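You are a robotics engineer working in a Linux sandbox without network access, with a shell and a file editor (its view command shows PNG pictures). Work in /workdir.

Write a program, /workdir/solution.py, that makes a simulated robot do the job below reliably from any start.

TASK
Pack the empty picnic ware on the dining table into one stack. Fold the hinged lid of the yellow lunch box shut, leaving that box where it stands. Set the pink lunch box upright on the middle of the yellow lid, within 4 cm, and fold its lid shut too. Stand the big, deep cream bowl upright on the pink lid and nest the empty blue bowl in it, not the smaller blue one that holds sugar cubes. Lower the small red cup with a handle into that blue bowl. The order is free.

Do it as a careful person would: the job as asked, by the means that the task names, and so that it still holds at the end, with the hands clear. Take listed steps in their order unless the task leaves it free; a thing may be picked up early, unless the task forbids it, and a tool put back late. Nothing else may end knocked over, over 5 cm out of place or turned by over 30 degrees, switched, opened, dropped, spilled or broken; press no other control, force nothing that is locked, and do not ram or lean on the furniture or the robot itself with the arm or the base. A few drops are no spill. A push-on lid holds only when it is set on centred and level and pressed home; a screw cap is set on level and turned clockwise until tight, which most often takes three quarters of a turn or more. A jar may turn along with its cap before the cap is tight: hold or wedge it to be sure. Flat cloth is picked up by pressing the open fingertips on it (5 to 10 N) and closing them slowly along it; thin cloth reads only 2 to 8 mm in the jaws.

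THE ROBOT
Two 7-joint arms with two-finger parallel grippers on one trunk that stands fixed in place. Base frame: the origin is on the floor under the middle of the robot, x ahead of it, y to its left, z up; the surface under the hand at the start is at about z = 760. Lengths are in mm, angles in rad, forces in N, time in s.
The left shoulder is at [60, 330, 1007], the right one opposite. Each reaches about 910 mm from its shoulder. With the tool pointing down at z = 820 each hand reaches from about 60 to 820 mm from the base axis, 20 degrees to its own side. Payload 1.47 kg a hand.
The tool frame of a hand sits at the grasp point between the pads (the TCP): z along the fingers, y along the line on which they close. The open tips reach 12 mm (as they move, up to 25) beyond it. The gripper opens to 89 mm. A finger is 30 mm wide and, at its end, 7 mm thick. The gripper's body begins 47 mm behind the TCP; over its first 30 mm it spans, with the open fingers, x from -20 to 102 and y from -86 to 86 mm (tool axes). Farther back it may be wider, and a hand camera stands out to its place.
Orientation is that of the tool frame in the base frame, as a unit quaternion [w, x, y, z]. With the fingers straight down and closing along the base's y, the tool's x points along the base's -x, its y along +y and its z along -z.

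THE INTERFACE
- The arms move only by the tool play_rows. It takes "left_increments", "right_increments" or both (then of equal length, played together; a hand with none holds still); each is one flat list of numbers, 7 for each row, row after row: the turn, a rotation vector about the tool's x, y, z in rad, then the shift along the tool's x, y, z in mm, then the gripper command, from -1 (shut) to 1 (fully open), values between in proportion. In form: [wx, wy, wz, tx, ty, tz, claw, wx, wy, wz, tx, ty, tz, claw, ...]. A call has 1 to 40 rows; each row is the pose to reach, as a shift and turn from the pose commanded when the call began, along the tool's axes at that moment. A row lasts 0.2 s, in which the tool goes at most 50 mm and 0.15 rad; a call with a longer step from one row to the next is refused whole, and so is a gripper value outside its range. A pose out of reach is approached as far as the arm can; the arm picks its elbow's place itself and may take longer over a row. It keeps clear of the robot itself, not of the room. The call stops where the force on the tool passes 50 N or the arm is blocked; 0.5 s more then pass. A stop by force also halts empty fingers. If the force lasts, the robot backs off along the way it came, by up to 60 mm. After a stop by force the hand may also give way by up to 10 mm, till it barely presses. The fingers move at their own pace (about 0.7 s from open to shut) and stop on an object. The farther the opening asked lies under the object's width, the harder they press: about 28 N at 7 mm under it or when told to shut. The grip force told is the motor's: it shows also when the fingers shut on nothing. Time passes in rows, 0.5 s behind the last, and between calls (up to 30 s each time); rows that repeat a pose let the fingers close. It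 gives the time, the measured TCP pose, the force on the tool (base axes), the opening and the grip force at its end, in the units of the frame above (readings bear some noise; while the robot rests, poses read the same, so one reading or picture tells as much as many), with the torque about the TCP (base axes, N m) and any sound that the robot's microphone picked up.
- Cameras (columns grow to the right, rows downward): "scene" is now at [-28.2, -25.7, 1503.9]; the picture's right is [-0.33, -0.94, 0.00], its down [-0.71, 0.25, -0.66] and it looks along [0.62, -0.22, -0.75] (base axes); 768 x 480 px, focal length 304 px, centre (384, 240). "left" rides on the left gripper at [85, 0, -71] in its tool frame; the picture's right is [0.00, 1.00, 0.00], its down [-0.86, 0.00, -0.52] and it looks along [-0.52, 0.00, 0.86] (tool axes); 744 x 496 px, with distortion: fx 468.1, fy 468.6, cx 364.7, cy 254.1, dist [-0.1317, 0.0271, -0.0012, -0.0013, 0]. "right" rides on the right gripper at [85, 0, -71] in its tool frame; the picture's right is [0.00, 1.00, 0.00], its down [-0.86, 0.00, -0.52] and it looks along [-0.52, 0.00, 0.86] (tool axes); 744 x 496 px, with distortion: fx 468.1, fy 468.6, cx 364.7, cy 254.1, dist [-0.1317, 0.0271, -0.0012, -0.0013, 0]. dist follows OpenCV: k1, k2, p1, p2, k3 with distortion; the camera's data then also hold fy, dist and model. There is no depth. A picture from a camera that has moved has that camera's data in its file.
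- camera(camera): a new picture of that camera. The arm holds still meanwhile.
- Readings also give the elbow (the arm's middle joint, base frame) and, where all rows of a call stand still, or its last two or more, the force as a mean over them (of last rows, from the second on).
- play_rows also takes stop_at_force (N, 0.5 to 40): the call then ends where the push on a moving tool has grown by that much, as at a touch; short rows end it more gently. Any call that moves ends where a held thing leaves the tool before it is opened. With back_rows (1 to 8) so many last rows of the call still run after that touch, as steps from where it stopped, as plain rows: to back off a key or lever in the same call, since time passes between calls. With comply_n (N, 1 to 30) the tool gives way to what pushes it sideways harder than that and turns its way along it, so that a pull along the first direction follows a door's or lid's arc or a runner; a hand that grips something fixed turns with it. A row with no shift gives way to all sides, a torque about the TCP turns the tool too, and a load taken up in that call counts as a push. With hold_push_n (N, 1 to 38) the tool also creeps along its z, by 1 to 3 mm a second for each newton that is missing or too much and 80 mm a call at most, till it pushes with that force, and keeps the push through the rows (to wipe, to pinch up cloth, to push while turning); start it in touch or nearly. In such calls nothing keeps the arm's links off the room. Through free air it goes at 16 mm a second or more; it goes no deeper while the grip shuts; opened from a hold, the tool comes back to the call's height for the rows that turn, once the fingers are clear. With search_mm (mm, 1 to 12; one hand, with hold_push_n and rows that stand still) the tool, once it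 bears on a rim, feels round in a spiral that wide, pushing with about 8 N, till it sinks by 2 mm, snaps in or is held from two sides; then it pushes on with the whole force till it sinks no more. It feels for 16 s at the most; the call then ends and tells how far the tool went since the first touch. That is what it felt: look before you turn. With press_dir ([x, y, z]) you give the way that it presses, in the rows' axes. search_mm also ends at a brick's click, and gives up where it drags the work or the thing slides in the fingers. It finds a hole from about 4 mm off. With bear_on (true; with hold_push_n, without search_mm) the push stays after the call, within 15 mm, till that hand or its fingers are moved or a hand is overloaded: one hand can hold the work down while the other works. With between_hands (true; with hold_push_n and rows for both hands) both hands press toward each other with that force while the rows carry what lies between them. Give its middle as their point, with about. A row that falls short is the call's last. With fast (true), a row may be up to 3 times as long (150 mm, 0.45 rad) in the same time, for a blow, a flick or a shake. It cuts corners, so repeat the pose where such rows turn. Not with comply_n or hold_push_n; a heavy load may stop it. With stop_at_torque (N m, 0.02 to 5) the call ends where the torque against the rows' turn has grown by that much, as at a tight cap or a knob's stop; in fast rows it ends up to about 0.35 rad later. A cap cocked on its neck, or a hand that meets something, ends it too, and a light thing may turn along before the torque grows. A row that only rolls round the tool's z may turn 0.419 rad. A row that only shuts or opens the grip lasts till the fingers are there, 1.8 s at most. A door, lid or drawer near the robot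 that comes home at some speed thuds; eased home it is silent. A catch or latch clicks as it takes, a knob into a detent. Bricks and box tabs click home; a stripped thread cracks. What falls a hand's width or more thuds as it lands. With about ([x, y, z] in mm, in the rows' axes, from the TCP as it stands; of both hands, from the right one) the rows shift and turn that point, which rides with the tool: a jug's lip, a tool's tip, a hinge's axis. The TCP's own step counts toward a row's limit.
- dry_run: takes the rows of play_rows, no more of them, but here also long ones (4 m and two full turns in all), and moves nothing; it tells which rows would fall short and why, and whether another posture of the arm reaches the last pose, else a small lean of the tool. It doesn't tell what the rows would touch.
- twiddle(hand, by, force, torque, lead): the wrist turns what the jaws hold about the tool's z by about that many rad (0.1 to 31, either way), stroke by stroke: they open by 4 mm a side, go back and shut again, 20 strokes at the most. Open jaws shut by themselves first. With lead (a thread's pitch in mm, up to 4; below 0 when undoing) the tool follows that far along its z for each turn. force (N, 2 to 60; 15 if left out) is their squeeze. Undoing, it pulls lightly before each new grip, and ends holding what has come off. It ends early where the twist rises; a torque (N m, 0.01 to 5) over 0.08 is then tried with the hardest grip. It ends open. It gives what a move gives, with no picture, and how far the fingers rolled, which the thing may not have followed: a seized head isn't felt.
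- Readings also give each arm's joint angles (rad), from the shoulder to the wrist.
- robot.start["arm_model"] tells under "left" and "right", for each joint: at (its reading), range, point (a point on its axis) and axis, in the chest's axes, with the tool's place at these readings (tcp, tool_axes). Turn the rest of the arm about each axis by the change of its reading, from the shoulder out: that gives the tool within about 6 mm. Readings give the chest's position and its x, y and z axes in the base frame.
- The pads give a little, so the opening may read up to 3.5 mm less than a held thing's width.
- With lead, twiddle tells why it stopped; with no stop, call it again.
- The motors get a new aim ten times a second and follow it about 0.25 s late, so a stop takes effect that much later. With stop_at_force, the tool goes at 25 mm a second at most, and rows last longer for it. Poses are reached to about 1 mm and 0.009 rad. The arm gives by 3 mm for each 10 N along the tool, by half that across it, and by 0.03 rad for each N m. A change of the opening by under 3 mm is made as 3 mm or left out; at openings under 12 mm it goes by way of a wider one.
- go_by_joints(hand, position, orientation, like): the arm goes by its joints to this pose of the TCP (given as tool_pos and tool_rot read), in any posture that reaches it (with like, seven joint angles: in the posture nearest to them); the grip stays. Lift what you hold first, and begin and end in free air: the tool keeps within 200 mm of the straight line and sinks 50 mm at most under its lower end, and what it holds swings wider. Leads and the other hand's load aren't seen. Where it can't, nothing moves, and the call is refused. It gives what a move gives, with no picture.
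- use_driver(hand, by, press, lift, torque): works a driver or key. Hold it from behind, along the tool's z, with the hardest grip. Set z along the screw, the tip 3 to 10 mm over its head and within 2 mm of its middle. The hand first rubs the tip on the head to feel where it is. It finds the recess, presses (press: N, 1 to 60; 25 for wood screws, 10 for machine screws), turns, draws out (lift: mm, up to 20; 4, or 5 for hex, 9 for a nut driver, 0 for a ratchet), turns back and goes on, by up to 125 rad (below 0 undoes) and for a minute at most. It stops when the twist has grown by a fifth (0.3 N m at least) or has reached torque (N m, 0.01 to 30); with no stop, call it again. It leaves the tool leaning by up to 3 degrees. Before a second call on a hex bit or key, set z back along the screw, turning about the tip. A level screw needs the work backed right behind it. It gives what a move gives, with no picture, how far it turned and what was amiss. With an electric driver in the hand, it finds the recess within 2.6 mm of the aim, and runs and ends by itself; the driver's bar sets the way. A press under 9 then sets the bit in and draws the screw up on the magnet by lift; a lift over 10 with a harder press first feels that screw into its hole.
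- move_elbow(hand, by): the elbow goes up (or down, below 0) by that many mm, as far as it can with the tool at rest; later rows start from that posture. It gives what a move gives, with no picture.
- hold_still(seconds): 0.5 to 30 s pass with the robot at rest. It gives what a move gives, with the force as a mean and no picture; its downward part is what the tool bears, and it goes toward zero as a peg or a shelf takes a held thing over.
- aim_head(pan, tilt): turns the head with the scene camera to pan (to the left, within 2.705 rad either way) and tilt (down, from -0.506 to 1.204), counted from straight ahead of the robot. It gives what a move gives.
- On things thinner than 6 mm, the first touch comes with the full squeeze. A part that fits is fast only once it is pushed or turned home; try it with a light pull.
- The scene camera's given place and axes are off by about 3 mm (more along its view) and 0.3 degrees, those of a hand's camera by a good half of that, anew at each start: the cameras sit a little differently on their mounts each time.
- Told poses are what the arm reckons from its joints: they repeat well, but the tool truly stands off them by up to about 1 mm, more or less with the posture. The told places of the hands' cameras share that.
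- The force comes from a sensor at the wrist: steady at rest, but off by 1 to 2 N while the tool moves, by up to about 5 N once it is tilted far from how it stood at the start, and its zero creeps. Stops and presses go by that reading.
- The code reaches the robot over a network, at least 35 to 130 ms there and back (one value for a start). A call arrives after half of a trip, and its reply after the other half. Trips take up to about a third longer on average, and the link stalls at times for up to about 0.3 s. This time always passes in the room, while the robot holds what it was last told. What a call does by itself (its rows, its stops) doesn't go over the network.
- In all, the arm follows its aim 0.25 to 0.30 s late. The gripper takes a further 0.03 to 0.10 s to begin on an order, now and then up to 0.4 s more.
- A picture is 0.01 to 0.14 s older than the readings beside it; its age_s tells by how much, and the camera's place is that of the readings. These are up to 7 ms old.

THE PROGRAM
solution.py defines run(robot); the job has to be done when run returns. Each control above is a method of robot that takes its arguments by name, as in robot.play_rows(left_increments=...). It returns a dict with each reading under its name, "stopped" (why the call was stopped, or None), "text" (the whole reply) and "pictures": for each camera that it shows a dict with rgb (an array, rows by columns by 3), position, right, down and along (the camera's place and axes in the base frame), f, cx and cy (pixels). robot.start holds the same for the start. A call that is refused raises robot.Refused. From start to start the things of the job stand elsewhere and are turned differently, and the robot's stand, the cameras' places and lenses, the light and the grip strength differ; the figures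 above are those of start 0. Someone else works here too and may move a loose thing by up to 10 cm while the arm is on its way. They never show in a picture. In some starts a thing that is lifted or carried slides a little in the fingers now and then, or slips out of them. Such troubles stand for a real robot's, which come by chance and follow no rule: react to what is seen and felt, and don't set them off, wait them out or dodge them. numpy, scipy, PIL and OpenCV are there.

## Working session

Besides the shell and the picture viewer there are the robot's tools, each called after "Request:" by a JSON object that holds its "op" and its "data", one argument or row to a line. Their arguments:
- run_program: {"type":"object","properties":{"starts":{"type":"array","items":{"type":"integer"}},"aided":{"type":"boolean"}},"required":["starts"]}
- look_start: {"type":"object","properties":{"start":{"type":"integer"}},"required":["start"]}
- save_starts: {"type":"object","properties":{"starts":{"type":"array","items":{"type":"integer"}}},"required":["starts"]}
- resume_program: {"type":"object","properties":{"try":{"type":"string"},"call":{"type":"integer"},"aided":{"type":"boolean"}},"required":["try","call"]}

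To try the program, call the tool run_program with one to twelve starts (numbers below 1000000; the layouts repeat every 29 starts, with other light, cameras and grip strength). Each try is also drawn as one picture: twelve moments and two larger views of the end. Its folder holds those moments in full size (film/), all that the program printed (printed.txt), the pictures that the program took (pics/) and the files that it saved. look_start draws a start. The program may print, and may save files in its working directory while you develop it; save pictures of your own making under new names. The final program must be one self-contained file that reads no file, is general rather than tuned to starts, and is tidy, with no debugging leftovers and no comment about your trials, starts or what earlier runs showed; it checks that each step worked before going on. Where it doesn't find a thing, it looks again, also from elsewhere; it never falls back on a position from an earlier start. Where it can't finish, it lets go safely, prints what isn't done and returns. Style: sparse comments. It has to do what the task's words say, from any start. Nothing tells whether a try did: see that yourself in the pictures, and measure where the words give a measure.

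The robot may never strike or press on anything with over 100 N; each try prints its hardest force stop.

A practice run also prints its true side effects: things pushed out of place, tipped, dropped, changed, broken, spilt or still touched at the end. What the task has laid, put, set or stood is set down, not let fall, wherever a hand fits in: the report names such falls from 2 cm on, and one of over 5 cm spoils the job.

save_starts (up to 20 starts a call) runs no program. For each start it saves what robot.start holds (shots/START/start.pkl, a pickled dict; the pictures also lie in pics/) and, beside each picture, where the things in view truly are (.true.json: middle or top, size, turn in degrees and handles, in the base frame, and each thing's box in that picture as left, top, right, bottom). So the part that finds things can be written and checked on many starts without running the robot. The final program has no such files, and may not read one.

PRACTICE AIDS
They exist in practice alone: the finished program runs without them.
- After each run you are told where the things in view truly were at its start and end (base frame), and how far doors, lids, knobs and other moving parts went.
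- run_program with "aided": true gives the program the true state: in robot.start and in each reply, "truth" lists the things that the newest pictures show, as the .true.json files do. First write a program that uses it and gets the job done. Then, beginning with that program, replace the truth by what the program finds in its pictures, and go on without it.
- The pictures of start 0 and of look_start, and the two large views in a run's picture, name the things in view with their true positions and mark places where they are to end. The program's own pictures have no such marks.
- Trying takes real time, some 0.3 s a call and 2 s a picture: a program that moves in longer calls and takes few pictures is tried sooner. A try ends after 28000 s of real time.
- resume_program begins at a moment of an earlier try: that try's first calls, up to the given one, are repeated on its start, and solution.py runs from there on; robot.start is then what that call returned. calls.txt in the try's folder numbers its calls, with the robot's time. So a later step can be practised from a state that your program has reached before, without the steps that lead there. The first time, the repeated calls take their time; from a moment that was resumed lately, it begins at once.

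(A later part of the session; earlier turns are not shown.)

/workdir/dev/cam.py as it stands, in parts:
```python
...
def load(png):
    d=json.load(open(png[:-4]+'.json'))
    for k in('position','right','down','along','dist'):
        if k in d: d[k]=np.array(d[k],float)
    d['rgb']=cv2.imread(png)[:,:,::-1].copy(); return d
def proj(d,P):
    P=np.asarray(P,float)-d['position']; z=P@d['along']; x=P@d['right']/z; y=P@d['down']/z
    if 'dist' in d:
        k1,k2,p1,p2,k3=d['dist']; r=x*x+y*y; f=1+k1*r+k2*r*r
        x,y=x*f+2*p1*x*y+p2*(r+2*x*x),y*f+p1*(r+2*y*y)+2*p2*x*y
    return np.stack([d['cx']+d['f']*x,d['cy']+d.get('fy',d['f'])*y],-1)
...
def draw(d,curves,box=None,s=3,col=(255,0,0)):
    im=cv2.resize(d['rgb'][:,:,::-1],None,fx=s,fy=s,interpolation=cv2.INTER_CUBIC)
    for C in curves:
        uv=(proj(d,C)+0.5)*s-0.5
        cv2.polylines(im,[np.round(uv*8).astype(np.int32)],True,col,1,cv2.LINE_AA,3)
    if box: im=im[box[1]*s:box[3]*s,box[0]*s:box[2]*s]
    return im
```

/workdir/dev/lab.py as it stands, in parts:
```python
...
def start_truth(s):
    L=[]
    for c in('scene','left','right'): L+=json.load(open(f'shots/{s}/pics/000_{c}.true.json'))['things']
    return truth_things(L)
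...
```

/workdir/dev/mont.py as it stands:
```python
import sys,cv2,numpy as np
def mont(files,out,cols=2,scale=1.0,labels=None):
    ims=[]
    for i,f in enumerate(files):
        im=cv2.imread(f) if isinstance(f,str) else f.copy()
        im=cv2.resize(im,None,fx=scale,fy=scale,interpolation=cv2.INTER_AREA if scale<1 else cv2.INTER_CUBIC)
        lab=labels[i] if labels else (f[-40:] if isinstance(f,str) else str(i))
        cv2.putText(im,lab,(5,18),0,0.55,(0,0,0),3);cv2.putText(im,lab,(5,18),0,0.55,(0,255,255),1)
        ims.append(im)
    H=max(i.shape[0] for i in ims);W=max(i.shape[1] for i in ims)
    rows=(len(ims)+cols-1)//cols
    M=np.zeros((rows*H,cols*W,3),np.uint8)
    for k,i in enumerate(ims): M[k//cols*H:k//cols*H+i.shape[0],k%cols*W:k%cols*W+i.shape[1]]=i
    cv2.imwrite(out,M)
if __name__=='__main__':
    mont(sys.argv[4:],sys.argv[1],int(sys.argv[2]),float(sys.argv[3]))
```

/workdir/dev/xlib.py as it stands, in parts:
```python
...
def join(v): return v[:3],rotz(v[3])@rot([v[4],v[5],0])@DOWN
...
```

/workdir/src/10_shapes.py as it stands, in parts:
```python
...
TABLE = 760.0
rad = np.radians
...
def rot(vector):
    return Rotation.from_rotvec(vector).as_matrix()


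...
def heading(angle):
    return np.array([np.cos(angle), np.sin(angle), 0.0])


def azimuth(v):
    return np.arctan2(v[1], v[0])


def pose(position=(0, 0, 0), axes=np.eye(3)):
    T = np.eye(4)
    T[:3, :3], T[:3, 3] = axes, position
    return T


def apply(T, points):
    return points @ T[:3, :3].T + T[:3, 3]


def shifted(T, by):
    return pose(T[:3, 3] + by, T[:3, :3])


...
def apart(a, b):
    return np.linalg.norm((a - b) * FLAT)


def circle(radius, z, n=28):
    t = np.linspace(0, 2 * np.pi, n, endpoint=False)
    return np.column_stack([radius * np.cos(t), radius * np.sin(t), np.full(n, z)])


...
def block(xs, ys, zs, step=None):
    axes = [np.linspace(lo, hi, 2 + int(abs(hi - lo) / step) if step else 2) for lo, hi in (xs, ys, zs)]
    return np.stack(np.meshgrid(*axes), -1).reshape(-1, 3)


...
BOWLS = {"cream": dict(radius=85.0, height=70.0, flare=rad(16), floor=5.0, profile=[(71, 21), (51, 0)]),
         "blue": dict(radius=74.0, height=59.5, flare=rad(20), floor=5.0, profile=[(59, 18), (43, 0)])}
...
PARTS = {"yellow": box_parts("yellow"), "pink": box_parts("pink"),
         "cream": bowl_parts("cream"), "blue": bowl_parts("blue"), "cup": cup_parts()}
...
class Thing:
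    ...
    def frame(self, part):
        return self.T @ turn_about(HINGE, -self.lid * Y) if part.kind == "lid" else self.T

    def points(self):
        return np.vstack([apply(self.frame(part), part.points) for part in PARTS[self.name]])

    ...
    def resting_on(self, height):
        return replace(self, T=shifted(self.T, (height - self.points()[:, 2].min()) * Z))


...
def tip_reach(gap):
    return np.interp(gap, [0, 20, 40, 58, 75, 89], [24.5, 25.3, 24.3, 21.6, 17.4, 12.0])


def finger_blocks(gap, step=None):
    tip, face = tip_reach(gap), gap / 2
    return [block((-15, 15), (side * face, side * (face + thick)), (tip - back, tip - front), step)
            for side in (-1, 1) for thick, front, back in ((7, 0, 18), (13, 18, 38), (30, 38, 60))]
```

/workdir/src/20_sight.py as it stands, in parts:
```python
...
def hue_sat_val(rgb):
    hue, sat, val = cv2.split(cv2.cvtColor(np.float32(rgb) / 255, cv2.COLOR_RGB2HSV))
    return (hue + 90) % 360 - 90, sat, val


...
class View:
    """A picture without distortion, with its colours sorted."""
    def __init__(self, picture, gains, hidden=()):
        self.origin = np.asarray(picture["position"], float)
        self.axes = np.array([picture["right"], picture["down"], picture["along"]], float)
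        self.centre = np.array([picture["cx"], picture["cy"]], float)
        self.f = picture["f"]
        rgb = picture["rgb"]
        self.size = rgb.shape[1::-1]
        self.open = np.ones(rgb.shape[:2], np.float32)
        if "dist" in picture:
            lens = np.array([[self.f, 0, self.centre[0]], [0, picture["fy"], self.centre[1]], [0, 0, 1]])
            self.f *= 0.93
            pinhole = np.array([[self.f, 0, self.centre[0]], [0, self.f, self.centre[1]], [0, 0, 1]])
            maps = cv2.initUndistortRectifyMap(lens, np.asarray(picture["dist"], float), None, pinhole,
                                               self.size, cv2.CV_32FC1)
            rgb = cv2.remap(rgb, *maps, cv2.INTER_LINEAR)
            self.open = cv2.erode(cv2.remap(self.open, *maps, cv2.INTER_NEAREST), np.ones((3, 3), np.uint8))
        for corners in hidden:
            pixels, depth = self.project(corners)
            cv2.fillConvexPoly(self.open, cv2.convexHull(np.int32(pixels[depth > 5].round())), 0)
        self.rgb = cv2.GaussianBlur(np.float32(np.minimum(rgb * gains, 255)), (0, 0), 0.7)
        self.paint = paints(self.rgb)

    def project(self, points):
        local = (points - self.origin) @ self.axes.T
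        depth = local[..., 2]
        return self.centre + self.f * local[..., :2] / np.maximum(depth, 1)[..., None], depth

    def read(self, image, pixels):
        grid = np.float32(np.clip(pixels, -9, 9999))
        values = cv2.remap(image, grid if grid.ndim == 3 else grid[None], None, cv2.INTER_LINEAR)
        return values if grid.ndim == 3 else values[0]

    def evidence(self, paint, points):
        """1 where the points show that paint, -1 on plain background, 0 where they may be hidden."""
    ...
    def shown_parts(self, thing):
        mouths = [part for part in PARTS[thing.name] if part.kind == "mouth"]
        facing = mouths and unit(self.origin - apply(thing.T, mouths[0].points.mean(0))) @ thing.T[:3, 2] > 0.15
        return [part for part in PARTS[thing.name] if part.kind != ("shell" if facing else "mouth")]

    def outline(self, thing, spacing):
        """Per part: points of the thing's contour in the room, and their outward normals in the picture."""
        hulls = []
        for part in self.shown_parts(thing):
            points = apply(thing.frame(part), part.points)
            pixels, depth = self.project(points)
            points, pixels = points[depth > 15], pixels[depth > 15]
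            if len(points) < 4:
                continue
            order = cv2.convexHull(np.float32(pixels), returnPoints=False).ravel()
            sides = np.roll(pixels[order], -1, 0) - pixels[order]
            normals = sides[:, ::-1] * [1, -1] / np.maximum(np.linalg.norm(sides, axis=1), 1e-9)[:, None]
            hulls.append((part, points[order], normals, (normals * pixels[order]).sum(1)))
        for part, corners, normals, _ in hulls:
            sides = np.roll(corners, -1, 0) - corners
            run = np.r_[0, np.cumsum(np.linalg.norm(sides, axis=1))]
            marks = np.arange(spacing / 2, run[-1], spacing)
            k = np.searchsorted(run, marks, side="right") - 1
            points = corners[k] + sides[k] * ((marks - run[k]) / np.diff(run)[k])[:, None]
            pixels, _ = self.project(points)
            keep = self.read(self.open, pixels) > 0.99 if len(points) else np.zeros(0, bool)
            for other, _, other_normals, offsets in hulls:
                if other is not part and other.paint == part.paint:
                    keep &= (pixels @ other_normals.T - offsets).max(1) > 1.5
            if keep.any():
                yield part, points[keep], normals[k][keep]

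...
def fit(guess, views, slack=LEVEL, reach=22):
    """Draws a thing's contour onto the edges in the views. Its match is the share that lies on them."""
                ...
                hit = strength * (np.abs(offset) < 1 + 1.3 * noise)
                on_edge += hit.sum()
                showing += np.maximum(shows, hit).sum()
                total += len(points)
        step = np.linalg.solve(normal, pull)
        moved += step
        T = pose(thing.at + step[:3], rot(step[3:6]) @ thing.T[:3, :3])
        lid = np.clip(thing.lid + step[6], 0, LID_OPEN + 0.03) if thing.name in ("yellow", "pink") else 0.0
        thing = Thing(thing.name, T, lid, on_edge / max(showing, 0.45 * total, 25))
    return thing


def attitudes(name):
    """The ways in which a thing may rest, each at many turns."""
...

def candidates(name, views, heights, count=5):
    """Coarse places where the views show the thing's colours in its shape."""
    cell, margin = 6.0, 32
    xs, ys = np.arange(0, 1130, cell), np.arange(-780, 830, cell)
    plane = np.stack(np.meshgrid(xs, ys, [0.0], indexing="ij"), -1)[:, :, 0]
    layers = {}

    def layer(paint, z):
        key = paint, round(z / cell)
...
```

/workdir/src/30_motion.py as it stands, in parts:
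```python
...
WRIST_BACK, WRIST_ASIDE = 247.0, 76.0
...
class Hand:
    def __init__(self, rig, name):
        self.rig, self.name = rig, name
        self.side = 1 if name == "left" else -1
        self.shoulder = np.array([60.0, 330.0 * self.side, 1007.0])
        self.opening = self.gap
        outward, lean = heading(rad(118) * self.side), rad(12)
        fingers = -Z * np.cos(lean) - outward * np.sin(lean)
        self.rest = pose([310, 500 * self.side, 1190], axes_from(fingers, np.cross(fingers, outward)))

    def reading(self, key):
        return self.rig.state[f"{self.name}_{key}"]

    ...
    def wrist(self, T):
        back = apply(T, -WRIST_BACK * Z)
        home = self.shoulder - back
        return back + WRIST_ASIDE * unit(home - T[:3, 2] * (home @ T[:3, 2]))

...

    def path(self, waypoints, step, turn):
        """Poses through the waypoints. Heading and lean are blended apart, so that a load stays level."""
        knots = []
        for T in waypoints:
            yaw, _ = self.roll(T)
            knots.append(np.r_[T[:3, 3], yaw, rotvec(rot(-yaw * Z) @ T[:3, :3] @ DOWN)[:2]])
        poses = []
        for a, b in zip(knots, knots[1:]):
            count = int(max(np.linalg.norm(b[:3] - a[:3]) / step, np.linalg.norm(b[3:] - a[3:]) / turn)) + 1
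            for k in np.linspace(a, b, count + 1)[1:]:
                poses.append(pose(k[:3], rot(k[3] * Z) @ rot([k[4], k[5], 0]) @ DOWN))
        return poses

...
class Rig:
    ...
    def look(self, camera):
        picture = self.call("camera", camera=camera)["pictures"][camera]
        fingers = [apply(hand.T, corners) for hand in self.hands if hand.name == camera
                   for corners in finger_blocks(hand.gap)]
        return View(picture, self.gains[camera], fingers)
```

Request:
{"op": "run_program", "data": {
  "starts": [0],
  "aided": true
}}

```text
start 0: the program ran to its end; ended at 36 s after 21 calls; force stops 0; side effects: none; picture: runs/007_start0/film.png
truly, at the start (base frame, mm): lunch box lid middle [378.0, -200.0, 870.0], turned to 105.0 degrees (shut 0.0, open 105.0); lunch box middle [396.0, 32.0, 781.0], turned -176.0 degrees; second lunch box lid middle [404.0, -76.0, 872.0], turned to 102.5 degrees (shut 0.0, open 105.0); mixing bowl middle [696.0, -302.0, 795.0], turned 3.0 degrees; soup bowl middle [699.0, 16.0, 791.0], turned -53.0 degrees; coffee cup middle [753.0, 194.0, 788.0], turned 63.0 degrees
truly, at the end (base frame, mm): lunch box lid middle [378.0, -200.0, 870.0], turned to 105.0 degrees (shut 0.0, open 105.0); lunch box middle [396.0, 32.0, 781.0], turned -176.0 degrees; second lunch box lid middle [404.0, -76.0, 872.0], turned to 102.5 degrees (shut 0.0, open 105.0); mixing bowl middle [696.0, -302.0, 795.0], turned 3.0 degrees; soup bowl middle [699.0, 16.0, 791.0], turned -53.0 degrees; coffee cup middle [753.0, 194.0, 788.0], turned 63.0 degrees; lunch box middle [490.0, -200.0, 781.0], turned 90.0 degrees
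truly, parts that move: lunch box lid turns from 0 (shut) to 105 (open) degrees: 105 at the start, 105 to 105 on the way, 105 at the end; second lunch box lid turns from 0 (shut) to 105 (open) degrees: 102.5 at the start, 102.5 to 102.5 on the way, 102.5 at the end; nutcracker lever turns from 0 (shut) to 60 (open) degrees: 0 at the start, 0 to 0 on the way, 0 at the end
```

```bash
cd /workdir; cat runs/007_start0/log.txt | cut -c1-900; cat > dev/g3.py <<'EOF'
import sys,pickle; sys.path.insert(0,'dev')
from cam import *; from mont import mont
ims=[]
for f in('g_0_88','g_1_88','g_1_30','g_1_0'):
    T,gap,W,d=pickle.load(open(f'runs/007_start0/{f}.pkl','rb'))
    for k in('position','right','down','along','dist'): d[k]=np.array(d[k],float)
    im=cv2.resize(d['rgb'][:,:,::-1],None,fx=2,fy=2,interpolation=cv2.INTER_CUBIC)
    ax=0 if f=='g_0_88' else 1
    if abs(T[0,ax])<.5: ax=1-ax
    for a in range(-140,141,20):
        for z in range(20,-321,-20):
            p=np.zeros(3); p[ax]=a; p[2]=z
            u=proj(d,T[:3,:3]@p+T[:3,3])*2
            cv2.circle(im,tuple(np.int32(u)),3 if a%100==0 and z%100==0 else 1,(0,0,255) if a==0 or z==0 else (0,255,0),-1)
    print(f,ax,T[0,ax]); ims.append(im[:,400:1100])
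mont(ims,'view/a.png',4,0.7)
EOF
python3 dev/g3.py; python3 dev/mont.py view/b.png 3 0.85 $(ls runs/007_start0/pics/*.png | sed -n 4,6p); ls runs/007_start0/pics
```

```text
None 10.2 [-0.588, -0.466, -0.12, 1.84, 0.155, 1.81, 1.398] [-14.0, 288.0, 1291.9] [310.7, 500.2, 1190.0]
None 20.3 [-0.361, -0.492, -0.26, 1.847, 0.084, 1.792, 1.484] [-32.0, -309.8, 1288.9] [310.7, -499.7, 1189.9]
DRY {'stopped': None, 'text': 'every row is in reach', 'every row is in reach': '', 'truth': [{'name': 'lunch box lid', 'centre': [378.0, -200.0, 870.0], 'handles': [[376.0, -200.0, 941.0]], 'moves': 'turns', 'axis': [0.0, -1.0, 0.0], 'pivot': [419.0, -200.0, 804.0], 'now': 105.0, 'shut_open': [0.0, 105.0]}, {'name': 'lunch box', 'centre': [396.0, 32.0, 781.0], 'size': [210.0, 138.0, 43.0], 'yaw': -176.0, 'tilt': 0, 'foot_top_z': [760.0, 803.0]}, {'name': 'second lunch box lid', 'centre': [404.0, -76.0, 872.0], 'handles': [[404.0, -75.0, 943.0]], 'moves': 'turns', 'axis': [1.0, 0.08, 0.0], 'pivot': [401.0, -39.0, 804.0], 'now': 102.5, 'shut_open': [0.0, 105.0]}, {'name': 'mixing bowl', 'centre': [696.0, -302.0, 795.0], 'size': [170.0, 166.0, 71.0], 'yaw': 3.0, 'tilt': 0, 'foot_top_z': [760.0, 831.0]}, {'name': 'soup bowl', 'centre': [699.0, 16.0, 791.0], 'size': [150.0, 146.0, 61.0], 'ya
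DRY {'stopped': None, 'text': 'left hand would fall short: row 2, 3 (row 2: the arm is stretched; short by 399.0 mm and 0.0 rad; another posture of the arm reaches the last pose)', 'left hand would fall short': 'row 2, 3 (row 2: the arm is stretched; short by 399.0 mm and 0.0 rad; another posture of the arm reaches the last pose)', 'truth': [{'name': 'lunch box lid', 'centre': [378.0, -200.0, 870.0], 'handles': [[376.0, -200.0, 941.0]], 'moves': 'turns', 'axis': [0.0, -1.0, 0.0], 'pivot': [419.0, -200.0, 804.0], 'now': 105.0, 'shut_open': [0.0, 105.0]}, {'name': 'lunch box', 'centre': [396.0, 32.0, 781.0], 'size': [210.0, 138.0, 43.0], 'yaw': -176.0, 'tilt': 0, 'foot_top_z': [760.0, 803.0]}, {'name': 'second lunch box lid', 'centre': [404.0, -76.0, 872.0], 'handles': [[404.0, -75.0, 943.0]], 'moves': 'turns', 'axis': [1.0, 0.08, 0.0], 'pivot': [401.0, -39.0, 804.0], 'now': 102.5, 'shut_o
DRY {'stopped': None, 'text': 'left hand would fall short: row 1 (row 1: the arm is stretched; short by 599.0 mm and 0.0 rad; no clear posture reaches the last pose from here)', 'left hand would fall short': 'row 1 (row 1: the arm is stretched; short by 599.0 mm and 0.0 rad; no clear posture reaches the last pose from here)', 'truth': [{'name': 'lunch box lid', 'centre': [378.0, -200.0, 870.0], 'handles': [[376.0, -200.0, 941.0]], 'moves': 'turns', 'axis': [0.0, -1.0, 0.0], 'pivot': [419.0, -200.0, 804.0], 'now': 105.0, 'shut_open': [0.0, 105.0]}, {'name': 'lunch box', 'centre': [396.0, 32.0, 781.0], 'size': [210.0, 138.0, 43.0], 'yaw': -176.0, 'tilt': 0, 'foot_top_z': [760.0, 803.0]}, {'name': 'second lunch box lid', 'centre': [404.0, -76.0, 872.0], 'handles': [[404.0, -75.0, 943.0]], 'moves': 'turns', 'axis': [1.0, 0.08, 0.0], 'pivot': [401.0, -39.0, 804.0], 'now': 102.5, 'shut_open':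 
DRY {'stopped': None, 'text': 'every row is in reach', 'every row is in reach': '', 'truth': [{'name': 'lunch box lid', 'centre': [378.0, -200.0, 870.0], 'handles': [[376.0, -200.0, 941.0]], 'moves': 'turns', 'axis': [0.0, -1.0, 0.0], 'pivot': [419.0, -200.0, 804.0], 'now': 105.0, 'shut_open': [0.0, 105.0]}, {'name': 'lunch box', 'centre': [396.0, 32.0, 781.0], 'size': [210.0, 138.0, 43.0], 'yaw': -176.0, 'tilt': 0, 'foot_top_z': [760.0, 803.0]}, {'name': 'second lunch box lid', 'centre': [404.0, -76.0, 872.0], 'handles': [[404.0, -75.0, 943.0]], 'moves': 'turns', 'axis': [1.0, 0.08, 0.0], 'pivot': [401.0, -39.0, 804.0], 'now': 102.5, 'shut_open': [0.0, 105.0]}, {'name': 'mixing bowl', 'centre': [696.0, -302.0, 795.0], 'size': [170.0, 166.0, 71.0], 'yaw': 3.0, 'tilt': 0, 'foot_top_z': [760.0, 831.0]}, {'name': 'soup bowl', 'centre': [699.0, 16.0, 791.0], 'size': [150.0, 146.0, 61.0], 'ya
[[-0.0000e+00 -1.0000e+00  1.0000e-02  3.9990e+02]
 [-5.1000e-01  0.0000e+00  8.6000e-01 -3.2930e+02]
 [-8.6000e-01 -0.0000e+00 -5.1000e-01  1.1511e+03]
 [ 0.0000e+00  0.0000e+00  0.0000e+00  1.0000e+00]] t: 25.2
left_tool_pos: [310.5, 500.2, 1189.9]
left_tool_rot: [0.089, 0.513, 0.852, -0.055]
left_ft_force: [-0.2, 0.1, 0.0]
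left_ft_torque: [-0.02, -0.03, 0.01]
left_finger_gap: 88.8
left_finger_force: 0.2
left_joint angles: [-0.586, -0.466, -0.12, 1.84, 0.155, 1.81, 1.398]
left_elbow: [-14.0, 288.0, 1291.9]
right_tool_pos: [399.9, -329.3, 1151.1]
right_tool_rot: [0.35, -0.614, 0.616, 0.347]
right_ft_force: [0.6, 0.6, 0.1]
right_ft_torque: [-0.1, 0.07, 0.11]
right_finger_gap: 88.8
right_finger_force: 0.0
right_joint angles: [-0.126, -0.267, -0.414, 2.026, 0.801, 1.869, 1.115]
right_elbow: [27.1, -347.1, 1302.1]
right joints allow a turn about the tool's z of: [1.92, -5.76]
chest position: [-0.1, -0.1, 1007.0]
chest axes: [[1.0, 0.0001, 0.0], [-0.0001, 1.0, 0.0], [0.0, 0.0, 1.0]]
head pan, tilt: [0.049, 0.948]
[[ 1.0000e+00 -0.0000e+00  0.0000e+00  4.0050e+02]
 [-0.0000e+00 -1.0000e+00  0.0000e+00  5.9200e+01]
 [-0.0000e+00 -0.0000e+00 -1.0000e+00  1.0103e+03]
 [ 0.0000e+00  0.0000e+00  0.0000e+00  1.0000e+00]]
[[-0.0000e+00  1.0000e+00 -0.0000e+00  4.0000e+02]
 [ 1.0000e+00  0.0000e+00 -0.0000e+00  6.1000e+01]
 [ 0.0000e+00 -0.0000e+00 -1.0000e+00  1.0102e+03]
 [ 0.0000e+00  0.0000e+00  0.0000e+00  1.0000e+00]]
[[ 1.000e-02  1.000e+00  0.000e+00  3.999e+02]
 [ 1.000e+00 -1.000e-02  0.000e+00  5.990e+01]
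 [ 0.000e+00  0.000e+00 -1.000e+00  1.010e+03]
 [ 0.000e+00  0.000e+00  0.000e+00  1.000e+00]]
[[-0.000e+00  1.000e+00  0.000e+00  3.999e+02]
 [ 1.000e+00  0.000e+00  0.000e+00  5.990e+01]
 [ 0.000e+00  0.000e+00 -1.000e+00  1.010e+03]
 [ 0.000e+00  0.000e+00  0.000e+00  1.000e+00]]
g_0_88 0 0.9999980000040002
g_1_88 1 0.9999919976152895
g_1_30 1 0.9999839952946167
g_1_0 1 0.99999599879964
000_left.json
000_left.png
000_right.json
000_right.png
000_scene.json
000_scene.png
008_scene.json
008_scene.png
009_left.json
009_left.png
010_right.json
010_right.png
018_right.json
018_right.png
020_right.json
020_right.png
023_right.json
023_right.png
025_right.json
025_right.png
```

View /workdir/view/a.png

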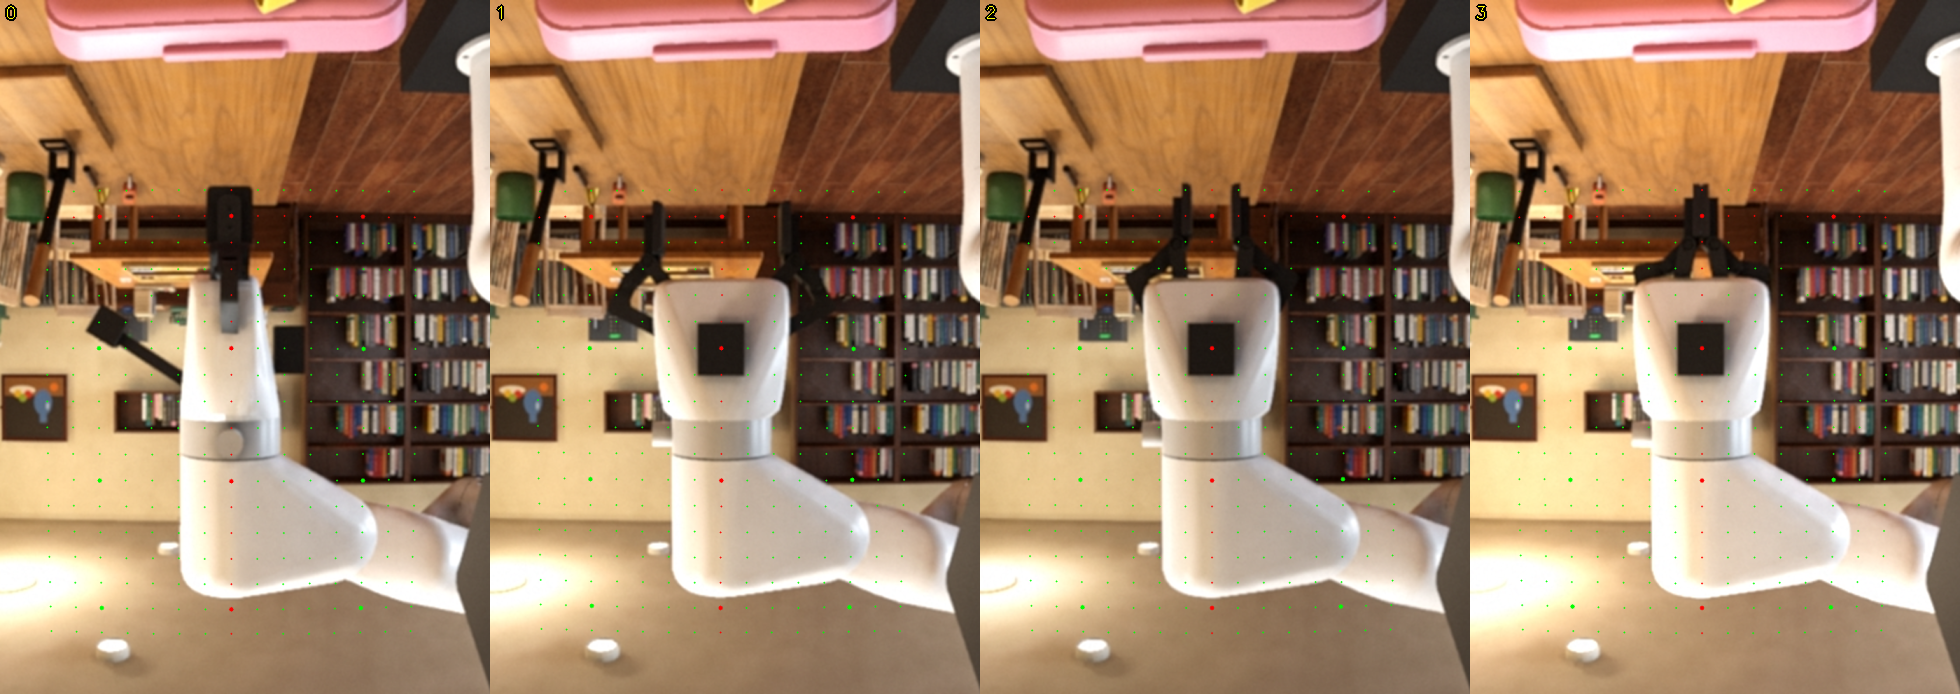

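View /workdir/view/b.png

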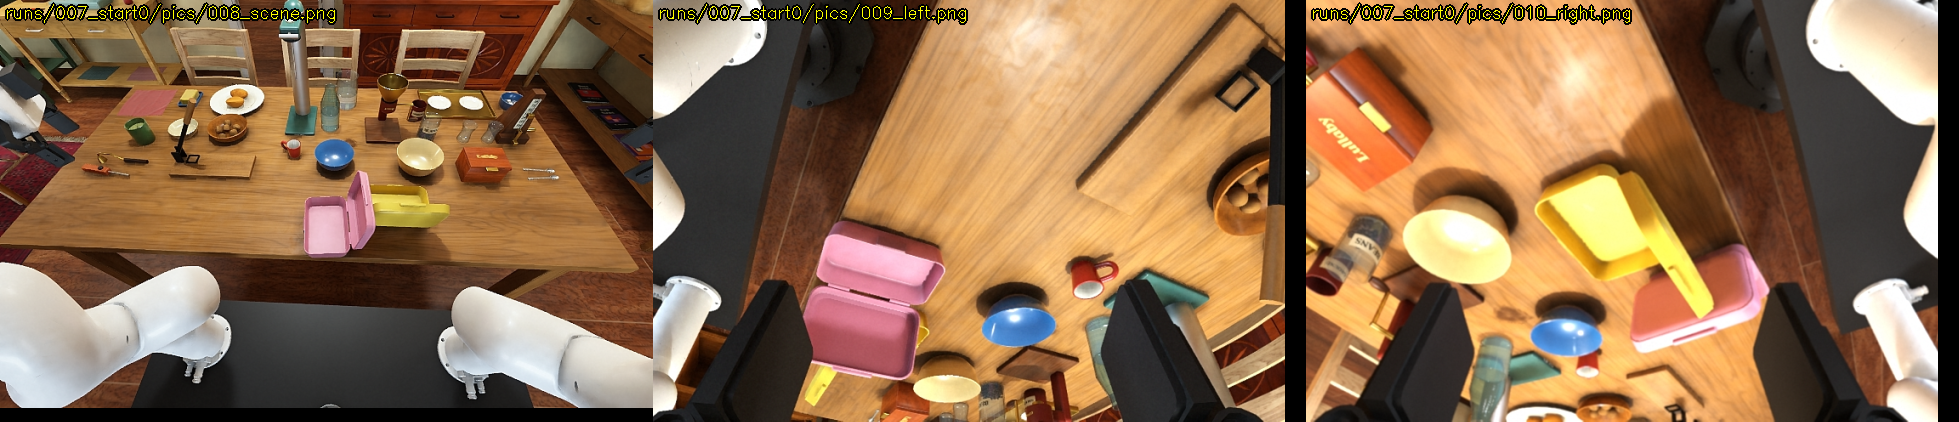

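```bash
cd /workdir && python3 - <<'EOF'
import re
s=open('src/10_shapes.py').read()
i=s.index('def finger_blocks')
s=s[:i]+'''def finger_blocks(gap, step=None):
    tip, face = tip_reach(gap), gap / 2
    return [block((-15, 15), (side * face, side * (face + thick)), (tip - back, tip - front), step)
            for side in (-1, 1) for thick, front, back in ((7, 0, 14), (13, 14, 42))]


def linkage_blocks(gap, step=None):
    tip, face, knee = tip_reach(gap), gap / 2, 52 + 0.39 * gap
    return [block((-8, 8), (side * face, side * out), (tip - back, tip - front), step)
            for side in (-1, 1) for out, front, back in ((face + 26, 42, 60), (knee, 60, 100))]


def body_blocks(step=None):
    """Palm, wrist column and camera."""
    return [block((-22, 22), (-50, 50), (-95, -47), step), block((-35, 35), (-50, 50), (-290, -95), step and 2 * step),
            block((76, 108), (-14, 14), (-98, -62), step)]


'''
open('src/10_shapes.py','w').write(s)

s=open('src/20_sight.py').read()
s=s.replace('''            pixels, depth = self.project(corners)
            cv2.fillConvexPoly(self.open, cv2.convexHull(np.int32(pixels[depth > 5].round())), 0)
''','''            self.draw(self.open, corners, 0)
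''')
s=s.replace('''    def read(self, image, pixels):''','''    def draw(self, image, points, value):
        pixels, depth = self.project(points)
        if (depth > 15).sum() > 2:
            cv2.fillConvexPoly(image, cv2.convexHull(np.int32(pixels[depth > 15] * 8)), value, shift=3)

    def read(self, image, pixels):''')
s=s.replace('''    def outline(self, thing, spacing):''','''    def filling(self, thing):
        """The shares of the thing's silhouette that have its colours, and that nothing known can hide."""
        labels = np.zeros(self.open.shape, np.uint8)
        for part in sorted(PARTS[thing.name], key=lambda part: part.kind == "mouth"):
            if part in self.shown_parts(thing):
                self.draw(labels, apply(thing.frame(part), part.points), 1 + (part.paint == "white"))
        inside = np.nonzero(labels)
        colour = self.paint["red" if thing.name == "cup" else thing.name][inside]
        own = np.where(labels[inside] == 2, self.paint["white"][inside], colour)
        shows = np.maximum(own, 1 - (self.paint["ware"][inside] - colour))
        clear = self.open[inside] / max(len(own), 1)
        return np.array([own @ clear, shows @ clear])

    def outline(self, thing, spacing):''')
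s=s.replace('''        thing = Thing(thing.name, T, lid, on_edge / max(showing, 0.45 * total, 25))
    return thing
''','''        thing = Thing(thing.name, T, lid)
    own, shows = sum(view.filling(thing) for view in views)
    return replace(thing, match=on_edge / max(showing, 0.45 * total, 25) * own / max(shows, 0.2))
''')
i=s.index('def candidates')
s=s[:i]+'''def candidates(name, views, heights):
    """Coarse places where the views show the thing's colours in its shape."""
    cell, margin = 6.0, 32
    xs, ys = np.arange(0, 1130, cell), np.arange(-780, 830, cell)
    plane = np.stack(np.meshgrid(xs, ys, [0.0], indexing="ij"), -1)[:, :, 0]
    layers = {}

    def votes(paint, spots):
        total = 0.0
        for i, j, k in np.int32(np.round(spots / cell)):
            if (paint, k) not in layers:
                layers[paint, k] = sum(view.evidence(paint, plane + k * cell * Z) for view in views)
            total = total + layers[paint, k][margin + i:i - margin, margin + j:j - margin]
        return total / len(spots)

    def tally(thing):
        groups = {}
        for part in PARTS[name]:
            if part.kind != ("shell" if thing.T[2, 2] > 0.5 else "mouth"):
                middle = part.points.mean(0)
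                spots = [middle] if part.kind == "handle" else middle + 0.85 * (part.points[::2] - middle)
                paint = "red" if part.kind == "handle" else part.paint
                groups.setdefault((part.kind, paint), []).extend(apply(thing.frame(part), np.array(spots)))
        return np.mean([votes(paint, np.array(spots)) for (_, paint), spots in groups.items()], axis=0)

    for height in heights:
        for shape, turns in attitudes(name):
            turned = [replace(shape, T=pose(axes=rot(turn * Z)) @ shape.T).resting_on(height) for turn in turns]
            tallies = np.array([tally(thing) for thing in turned])
            for _ in range(3):
                k, i, j = np.unravel_index(np.argmax(tallies), tallies.shape)
                if tallies[k, i, j] > 0.15:
                    yield replace(turned[k], T=shifted(turned[k].T, [xs[i + margin], ys[j + margin], 0]))
                alike = (k + np.arange(-3, 4)) % len(turns)
                tallies[alike, max(i - 7, 0):i + 8, max(j - 7, 0):j + 8] = -9


'''
open('src/20_sight.py','w').write(s)

s=open('src/30_motion.py').read()
s=s.replace('heading(rad(118) * self.side), rad(12)','heading(rad(122) * self.side), rad(21)')
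s=s.replace('''    def path(self, waypoints''','''    def hulls(self, for_own_camera):
        """Convex pieces of the arm that may hide things from a camera."""
        T = self.T
        pieces = finger_blocks(self.gap) + linkage_blocks(self.gap) + ([] if for_own_camera else body_blocks())
        joints = [apply(T, -WRIST_BACK * Z), self.wrist(T), np.array(self.reading("elbow")), self.shoulder]
        ball = 60 * np.vstack([circle(1, 0, 8), circle(0.7, 0.7, 6), circle(0.7, -0.7, 6)])
        links = [] if for_own_camera else [np.vstack([a + ball, b + ball]) for a, b in zip(joints, joints[1:])]
        return [apply(T, corners) for corners in pieces] + links

    def path(self, waypoints''')
s=s.replace('''        fingers = [apply(hand.T, corners) for hand in self.hands if hand.name == camera
                   for corners in finger_blocks(hand.gap)]
        return View(picture, self.gains[camera], fingers)''','''        arms = [hull for hand in self.hands for hull in hand.hulls(hand.name == camera)]
        return View(picture, self.gains[camera], arms)''')
open('src/30_motion.py','w').write(s)
EOF
cat > dev/t1.py <<'EOF'
import sys,time,pickle,glob; sys.path.insert(0,'dev')
from lab import start_truth,load,truth_things; from mont import mont
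exec(''.join(open(f).read() for f in sorted(glob.glob('src/[123]0_*.py'))))
def overlay(v,things,s=1):
    im=cv2.resize(np.uint8(v.rgb[:,:,::-1]*(0.5+0.5*v.open[...,None])),None,fx=s,fy=s)
    for t in things:
        for part,P,N in v.outline(t,4):
            for u in v.project(P)[0]: cv2.circle(im,tuple(np.int32((u+.5)*s)),1,(0,255,0),-1)
    return im
class Fake:
    def __init__(s,d): s.start=d
    def camera(s,camera): return s.start
if __name__=='__main__':
  for s in map(int,sys.argv[1:]):
    th=start_truth(s); r=Rig(Fake(pickle.load(open(f'shots/{s}/start.pkl','rb')))); V=[r.look(c) for c in('scene','left','right')]
    t0=time.time(); out=[]; line=f'{s:2d}'
    for n in PARTS:
        F=sorted([fit(c,V) for c in candidates(n,V,[TABLE])],key=lambda t:-t.match)
        if not F: line+=f' | {n} NONE'; continue
        b=F[0]; out.append(b); e=apart(b.at,th[n]['p']); dy=np.degrees((azimuth(b.T[:3,0])-th[n]['yaw']+np.pi)%(2*np.pi)-np.pi) if n not in BOWLS else 0
        oth=max([f.match for f in F if apart(f.at,b.at)>30 or abs(f.tilt-b.tilt)>.3]+[0])
        line+=f' | {n[:1]} {e:1.0f} {dy:1.0f} {b.match*100:.0f}/{oth*100:.0f}'+('!' if e>8 or abs(dy)>15 or b.tilt>.1 else '')
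    print(line,f'{time.time()-t0:.1f}s',flush=True)
  mont([overlay(v,out) for v in V],'view/a.png',3,0.85)
EOF
(OMP_NUM_THREADS=1 python3 dev/t1.py $(seq 0 19) > /tmp/a.txt 2>&1 & OMP_NUM_THREADS=1 python3 dev/t1.py $(seq 20 39) > /tmp/b.txt 2>&1; wait); cat /tmp/a.txt /tmp/b.txt
```

```text
 0 | y 2 0 84/51 | p 4 -1 80/26 | c 1 0 74/26 | b 7 0 93/56 | c 11 147 25/17! 2.2s
 1 | y 3 -0 74/26 | p 2 -2 77/22 | c 3 0 78/31 | b 3 0 92/40 | c 402 -98 18/17! 1.9s
 2 | y 2 -0 88/36 | p 2 1 66/25 | c 3 0 74/26 | b 2 0 89/37 | c 3 -4 29/13! 2.1s
 3 | y 2 -0 82/32 | p 2 -0 87/21 | c 3 0 86/35 | b 4 0 94/51 | c 5 -1 75/40 2.0s
 4 | y 2 0 79/13 | p 2 0 84/13 | c 1 0 74/30 | b 2 0 81/46 | c 363 138 31/25! 2.0s
 5 | y 3 -0 85/8 | p 2 -0 86/48 | c 2 0 80/32 | b 3 0 96/41 | c 3 107 33/14! 1.9s
 6 | y 2 0 82/28 | p 2 0 86/45 | c 3 0 79/27 | b 4 0 96/45 | c 352 34 34/29! 1.6s
 7 | y 2 1 85/18 | p 2 1 91/44 | c 2 0 79/27 | b 3 0 90/57 | c 1 4 36/31! 2.0s
 8 | y 2 0 94/33 | p 4 -0 88/51 | c 2 0 89/25 | b 1 0 90/54 | c 56 -129 37/37! 2.2s
 9 | y 3 -0 84/23 | p 1 -1 85/33 | c 1 0 86/29 | b 1 0 92/52 | c 14 -163 28/22! 2.0s
10 | y 1 1 93/25 | p 3 0 86/18 | c 1 0 84/31 | b 4 0 97/32 | c 5 3 40/20! 2.1s
11 | y 2 0 82/35 | p 2 -0 95/36 | c 2 0 92/39 | b 3 0 96/44 | c 6 -117 30/26! 2.0s
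12 | y 2 0 84/29 | p 0 -2 89/31 | c 2 0 85/27 | b 2 0 96/51 | c 0 4 74/40 2.0s
13 | y 2 -0 86/23 | p 1 -0 82/40 | c 3 0 86/35 | b 3 0 94/47 | c 208 15 33/27! 2.1s
14 | y 3 -0 77/24 | p 2 -0 84/28 | c 5 0 69/23 | b 5 0 77/44 | c 388 12 25/23! 2.0s
15 | y 0 1 73/25 | p 3 -0 84/43 | c 1 0 73/29 | b 1 0 89/46 | c 1 1 66/32 1.8s
16 | y 3 0 69/19 | p 4 -1 73/30 | c 3 0 63/31 | b 2 0 83/42 | c 2 3 27/25! 2.1s
17 | y 3 0 85/39 | p 2 -0 84/40 | c 5 0 85/22 | b 3 0 91/41 | c 5 -1 44/15! 2.2s
18 | y 2 0 86/30 | p 2 0 81/45 | c 2 0 87/33 | b 3 0 97/46 | c 4 2 33/23! 2.0s
19 | y 2 0 95/35 | p 1 -1 82/12 | c 2 0 81/28 | b 2 0 96/49 | c 15 0 31/22! 2.1s
20 | y 2 0 62/23 | p 4 -1 66/22 | c 3 0 72/26 | b 6 0 61/34 | c 170 -111 36/24! 2.2s
21 | y 1 0 83/34 | p 1 1 91/26 | c 1 0 93/31 | b 2 0 96/53 | c 4 -4 31/31! 2.1s
22 | y 1 -0 93/15 | p 2 0 87/33 | c 2 0 86/33 | b 1 0 83/52 | c 7 -129 26/11! 2.0s
23 | y 0 0 81/25 | p 1 0 96/40 | c 1 0 93/32 | b 1 0 97/37 | c 15 -161 32/24! 2.0s
24 | y 1 -0 93/37 | p 0 0 99/28 | c 1 0 89/31 | b 1 0 97/48 | c 5 -125 31/19! 2.1s
25 | y 2 -0 88/11 | p 1 -0 94/48 | c 1 0 93/36 | b 2 0 94/52 | c 410 -131 19/13! 1.9s
26 | y 2 -0 86/12 | p 1 -0 81/43 | c 2 0 84/24 | b 1 0 95/51 | c 307 13 27/23! 1.9s
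27 | y 2 -0 94/21 | p 3 -0 85/28 | c 2 0 92/36 | b 3 0 97/49 | c 226 19 24/20! 1.9s
28 | y 1 -0 86/33 | p 2 0 90/45 | c 1 0 85/31 | b 2 0 95/46 | c 2 -2 37/32! 2.2s
29 | y 2 0 89/37 | p 4 0 68/29 | c 3 0 69/27 | b 4 0 86/53 | c 10 143 26/20! 2.1s
30 | y 15 178 54/6! | p 14 1 80/28! | c 1 0 41/16 | b 3 0 79/34 | c 546 -103 31/30! 2.1s
31 | y 2 -0 86/40 | p 2 0 90/37 | c 0 0 91/41 | b 0 0 93/47 | c 309 83 53/33! 2.1s
32 | y 2 0 80/12 | p 2 -0 84/20 | c 1 0 86/30 | b 3 0 93/49 | c 2 4 35/12! 1.9s
33 | y 2 0 92/42 | p 1 -0 94/25 | c 4 0 93/32 | b 2 0 98/46 | c 346 102 27/26! 1.9s
34 | y 0 0 82/28 | p 1 0 92/40 | c 1 0 87/28 | b 1 0 97/47 | c 9 111 36/28! 1.9s
35 | y 2 0 83/44 | p 2 0 94/39 | c 1 0 86/29 | b 2 0 95/41 | c 276 -128 18/14! 1.9s
36 | y 3 0 77/13 | p 3 0 92/42 | c 2 0 84/30 | b 1 0 94/58 | c 3 1 38/22! 2.4s
37 | y 1 0 81/29 | p 1 -0 91/39 | c 3 0 83/29 | b 2 0 93/49 | c 325 -20 26/20! 2.3s
38 | y 1 0 89/16 | p 1 -0 77/32 | c 2 0 84/26 | b 2 0 95/50 | c 8 179 30/18! 2.0s
39 | y 2 0 77/16 | p 2 1 82/23 | c 1 0 82/28 | b 1 0 86/45 | c 1 0 68/41 1.9s
```

```bash
cd /workdir && cat > dev/t2.py <<'EOF'
import sys; sys.path.insert(0,'dev')
from t1 import *
ims=[]
for s in map(int,sys.argv[1:]):
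    th=start_truth(s); r=Rig(Fake(pickle.load(open(f'shots/{s}/start.pkl','rb')))); V=[r.look(c) for c in('scene','left')]
    t=Thing('cup',pose(th['cup']['p'],rot(th['cup']['yaw']*Z)))
    for v in V:
        u,d=v.project(t.at+28*Z); w=int(70*v.f/d); u=np.int32(u)
        if not(w<u[0]<v.size[0]-w and w<u[1]<v.size[1]-w): ims+=[np.zeros((160,160,3),np.uint8)]*2; continue
        sl=np.s_[u[1]-w:u[1]+w,u[0]-w:u[0]+w]
        ims.append(cv2.resize(np.uint8(v.rgb[sl][:,:,::-1]*(0.5+0.5*v.open[sl][...,None])),(160,160),interpolation=cv2.INTER_NEAREST))
        ims.append(cv2.resize(np.uint8(255*np.dstack([v.paint['white'],v.paint['cream'],v.paint['red']])[sl]),(160,160),interpolation=cv2.INTER_NEAREST))
        m=np.int32(v.project(t.at+55*Z)[0].round()); print(s,[float(np.round(x[0,0],2)) for x in hue_sat_val(v.rgb[m[1]:m[1]+1,m[0]:m[0]+1])],end='; ')
mont(ims,'view/a.png',12,1)
EOF
python3 dev/t2.py 0 1 2 4 5 6 8 13 14 20 25 26 30 31 35; python3 dev/mont.py view/b.png 3 0.8 shots/30/pics/000_scene.png shots/30/pics/000_left.png shots/30/pics/000_right.png
```

```text
0 [229.27000427246094, 0.07999999821186066, 0.8500000238418579]; 0 [22.469999313354492, 0.05999999865889549, 0.6800000071525574]; 1 [114.5, 0.019999999552965164, 0.49000000953674316]; 1 [43.58000183105469, 0.05999999865889549, 0.4099999964237213]; 2 [127.94000244140625, 0.009999999776482582, 0.6800000071525574]; 2 [45.5, 0.05999999865889549, 0.6299999952316284]; 4 [210.77999877929688, 0.05000000074505806, 0.7400000095367432]; 4 [45.58000183105469, 0.05000000074505806, 0.49000000953674316]; 5 [221.32000732421875, 0.09000000357627869, 0.5600000023841858]; 5 [238.3300018310547, 0.019999999552965164, 0.5699999928474426]; 6 [81.13999938964844, 0.019999999552965164, 0.6800000071525574]; 6 [43.599998474121094, 0.05000000074505806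, 0.5]; 8 [221.17999267578125, 0.03999999910593033, 0.75]; 8 [47.33000183105469, 0.05999999865889549, 0.5799999833106995]; 13 [-20.899999618530273, 0.44999998807907104, 0.6200000047683716]; 13 [-17.56999969482422, 0.4300000071525574, 0.6700000166893005]; 14 [146.77999877929688, 0.019999999552965164, 0.5799999833106995]; 14 [174.47000122070312, 0.019999999552965164, 0.5199999809265137]; 20 [52.880001068115234, 0.029999999329447746, 0.4699999988079071]; 20 [66.37999725341797, 0.03999999910593033, 0.4699999988079071]; 25 [206.44000244140625, 0.05000000074505806, 0.5199999809265137]; 25 [40.77000045776367, 0.07999999821186066, 0.4000000059604645]; 26 [249.6300048828125, 0.009999999776482582, 0.6800000071525574]; 26 [28.34000015258789, 0.05000000074505806, 0.5600000023841858]; 30 [36.77000045776367, 0.05999999865889549, 0.5299999713897705]; 30 [32.47999954223633, 0.14000000059604645, 0.6200000047683716]; 31 [224.7899932861328, 0.09000000357627869, 0.699999988079071]; 31 [43.400001525878906, 0.07000000029802322, 0.5199999809265137]; 35 [204.60000610351562, 0.03999999910593033, 0.8199999928474426]; 35 [26.299999237060547, 0.07000000029802322, 0.5099999904632568]; 
```

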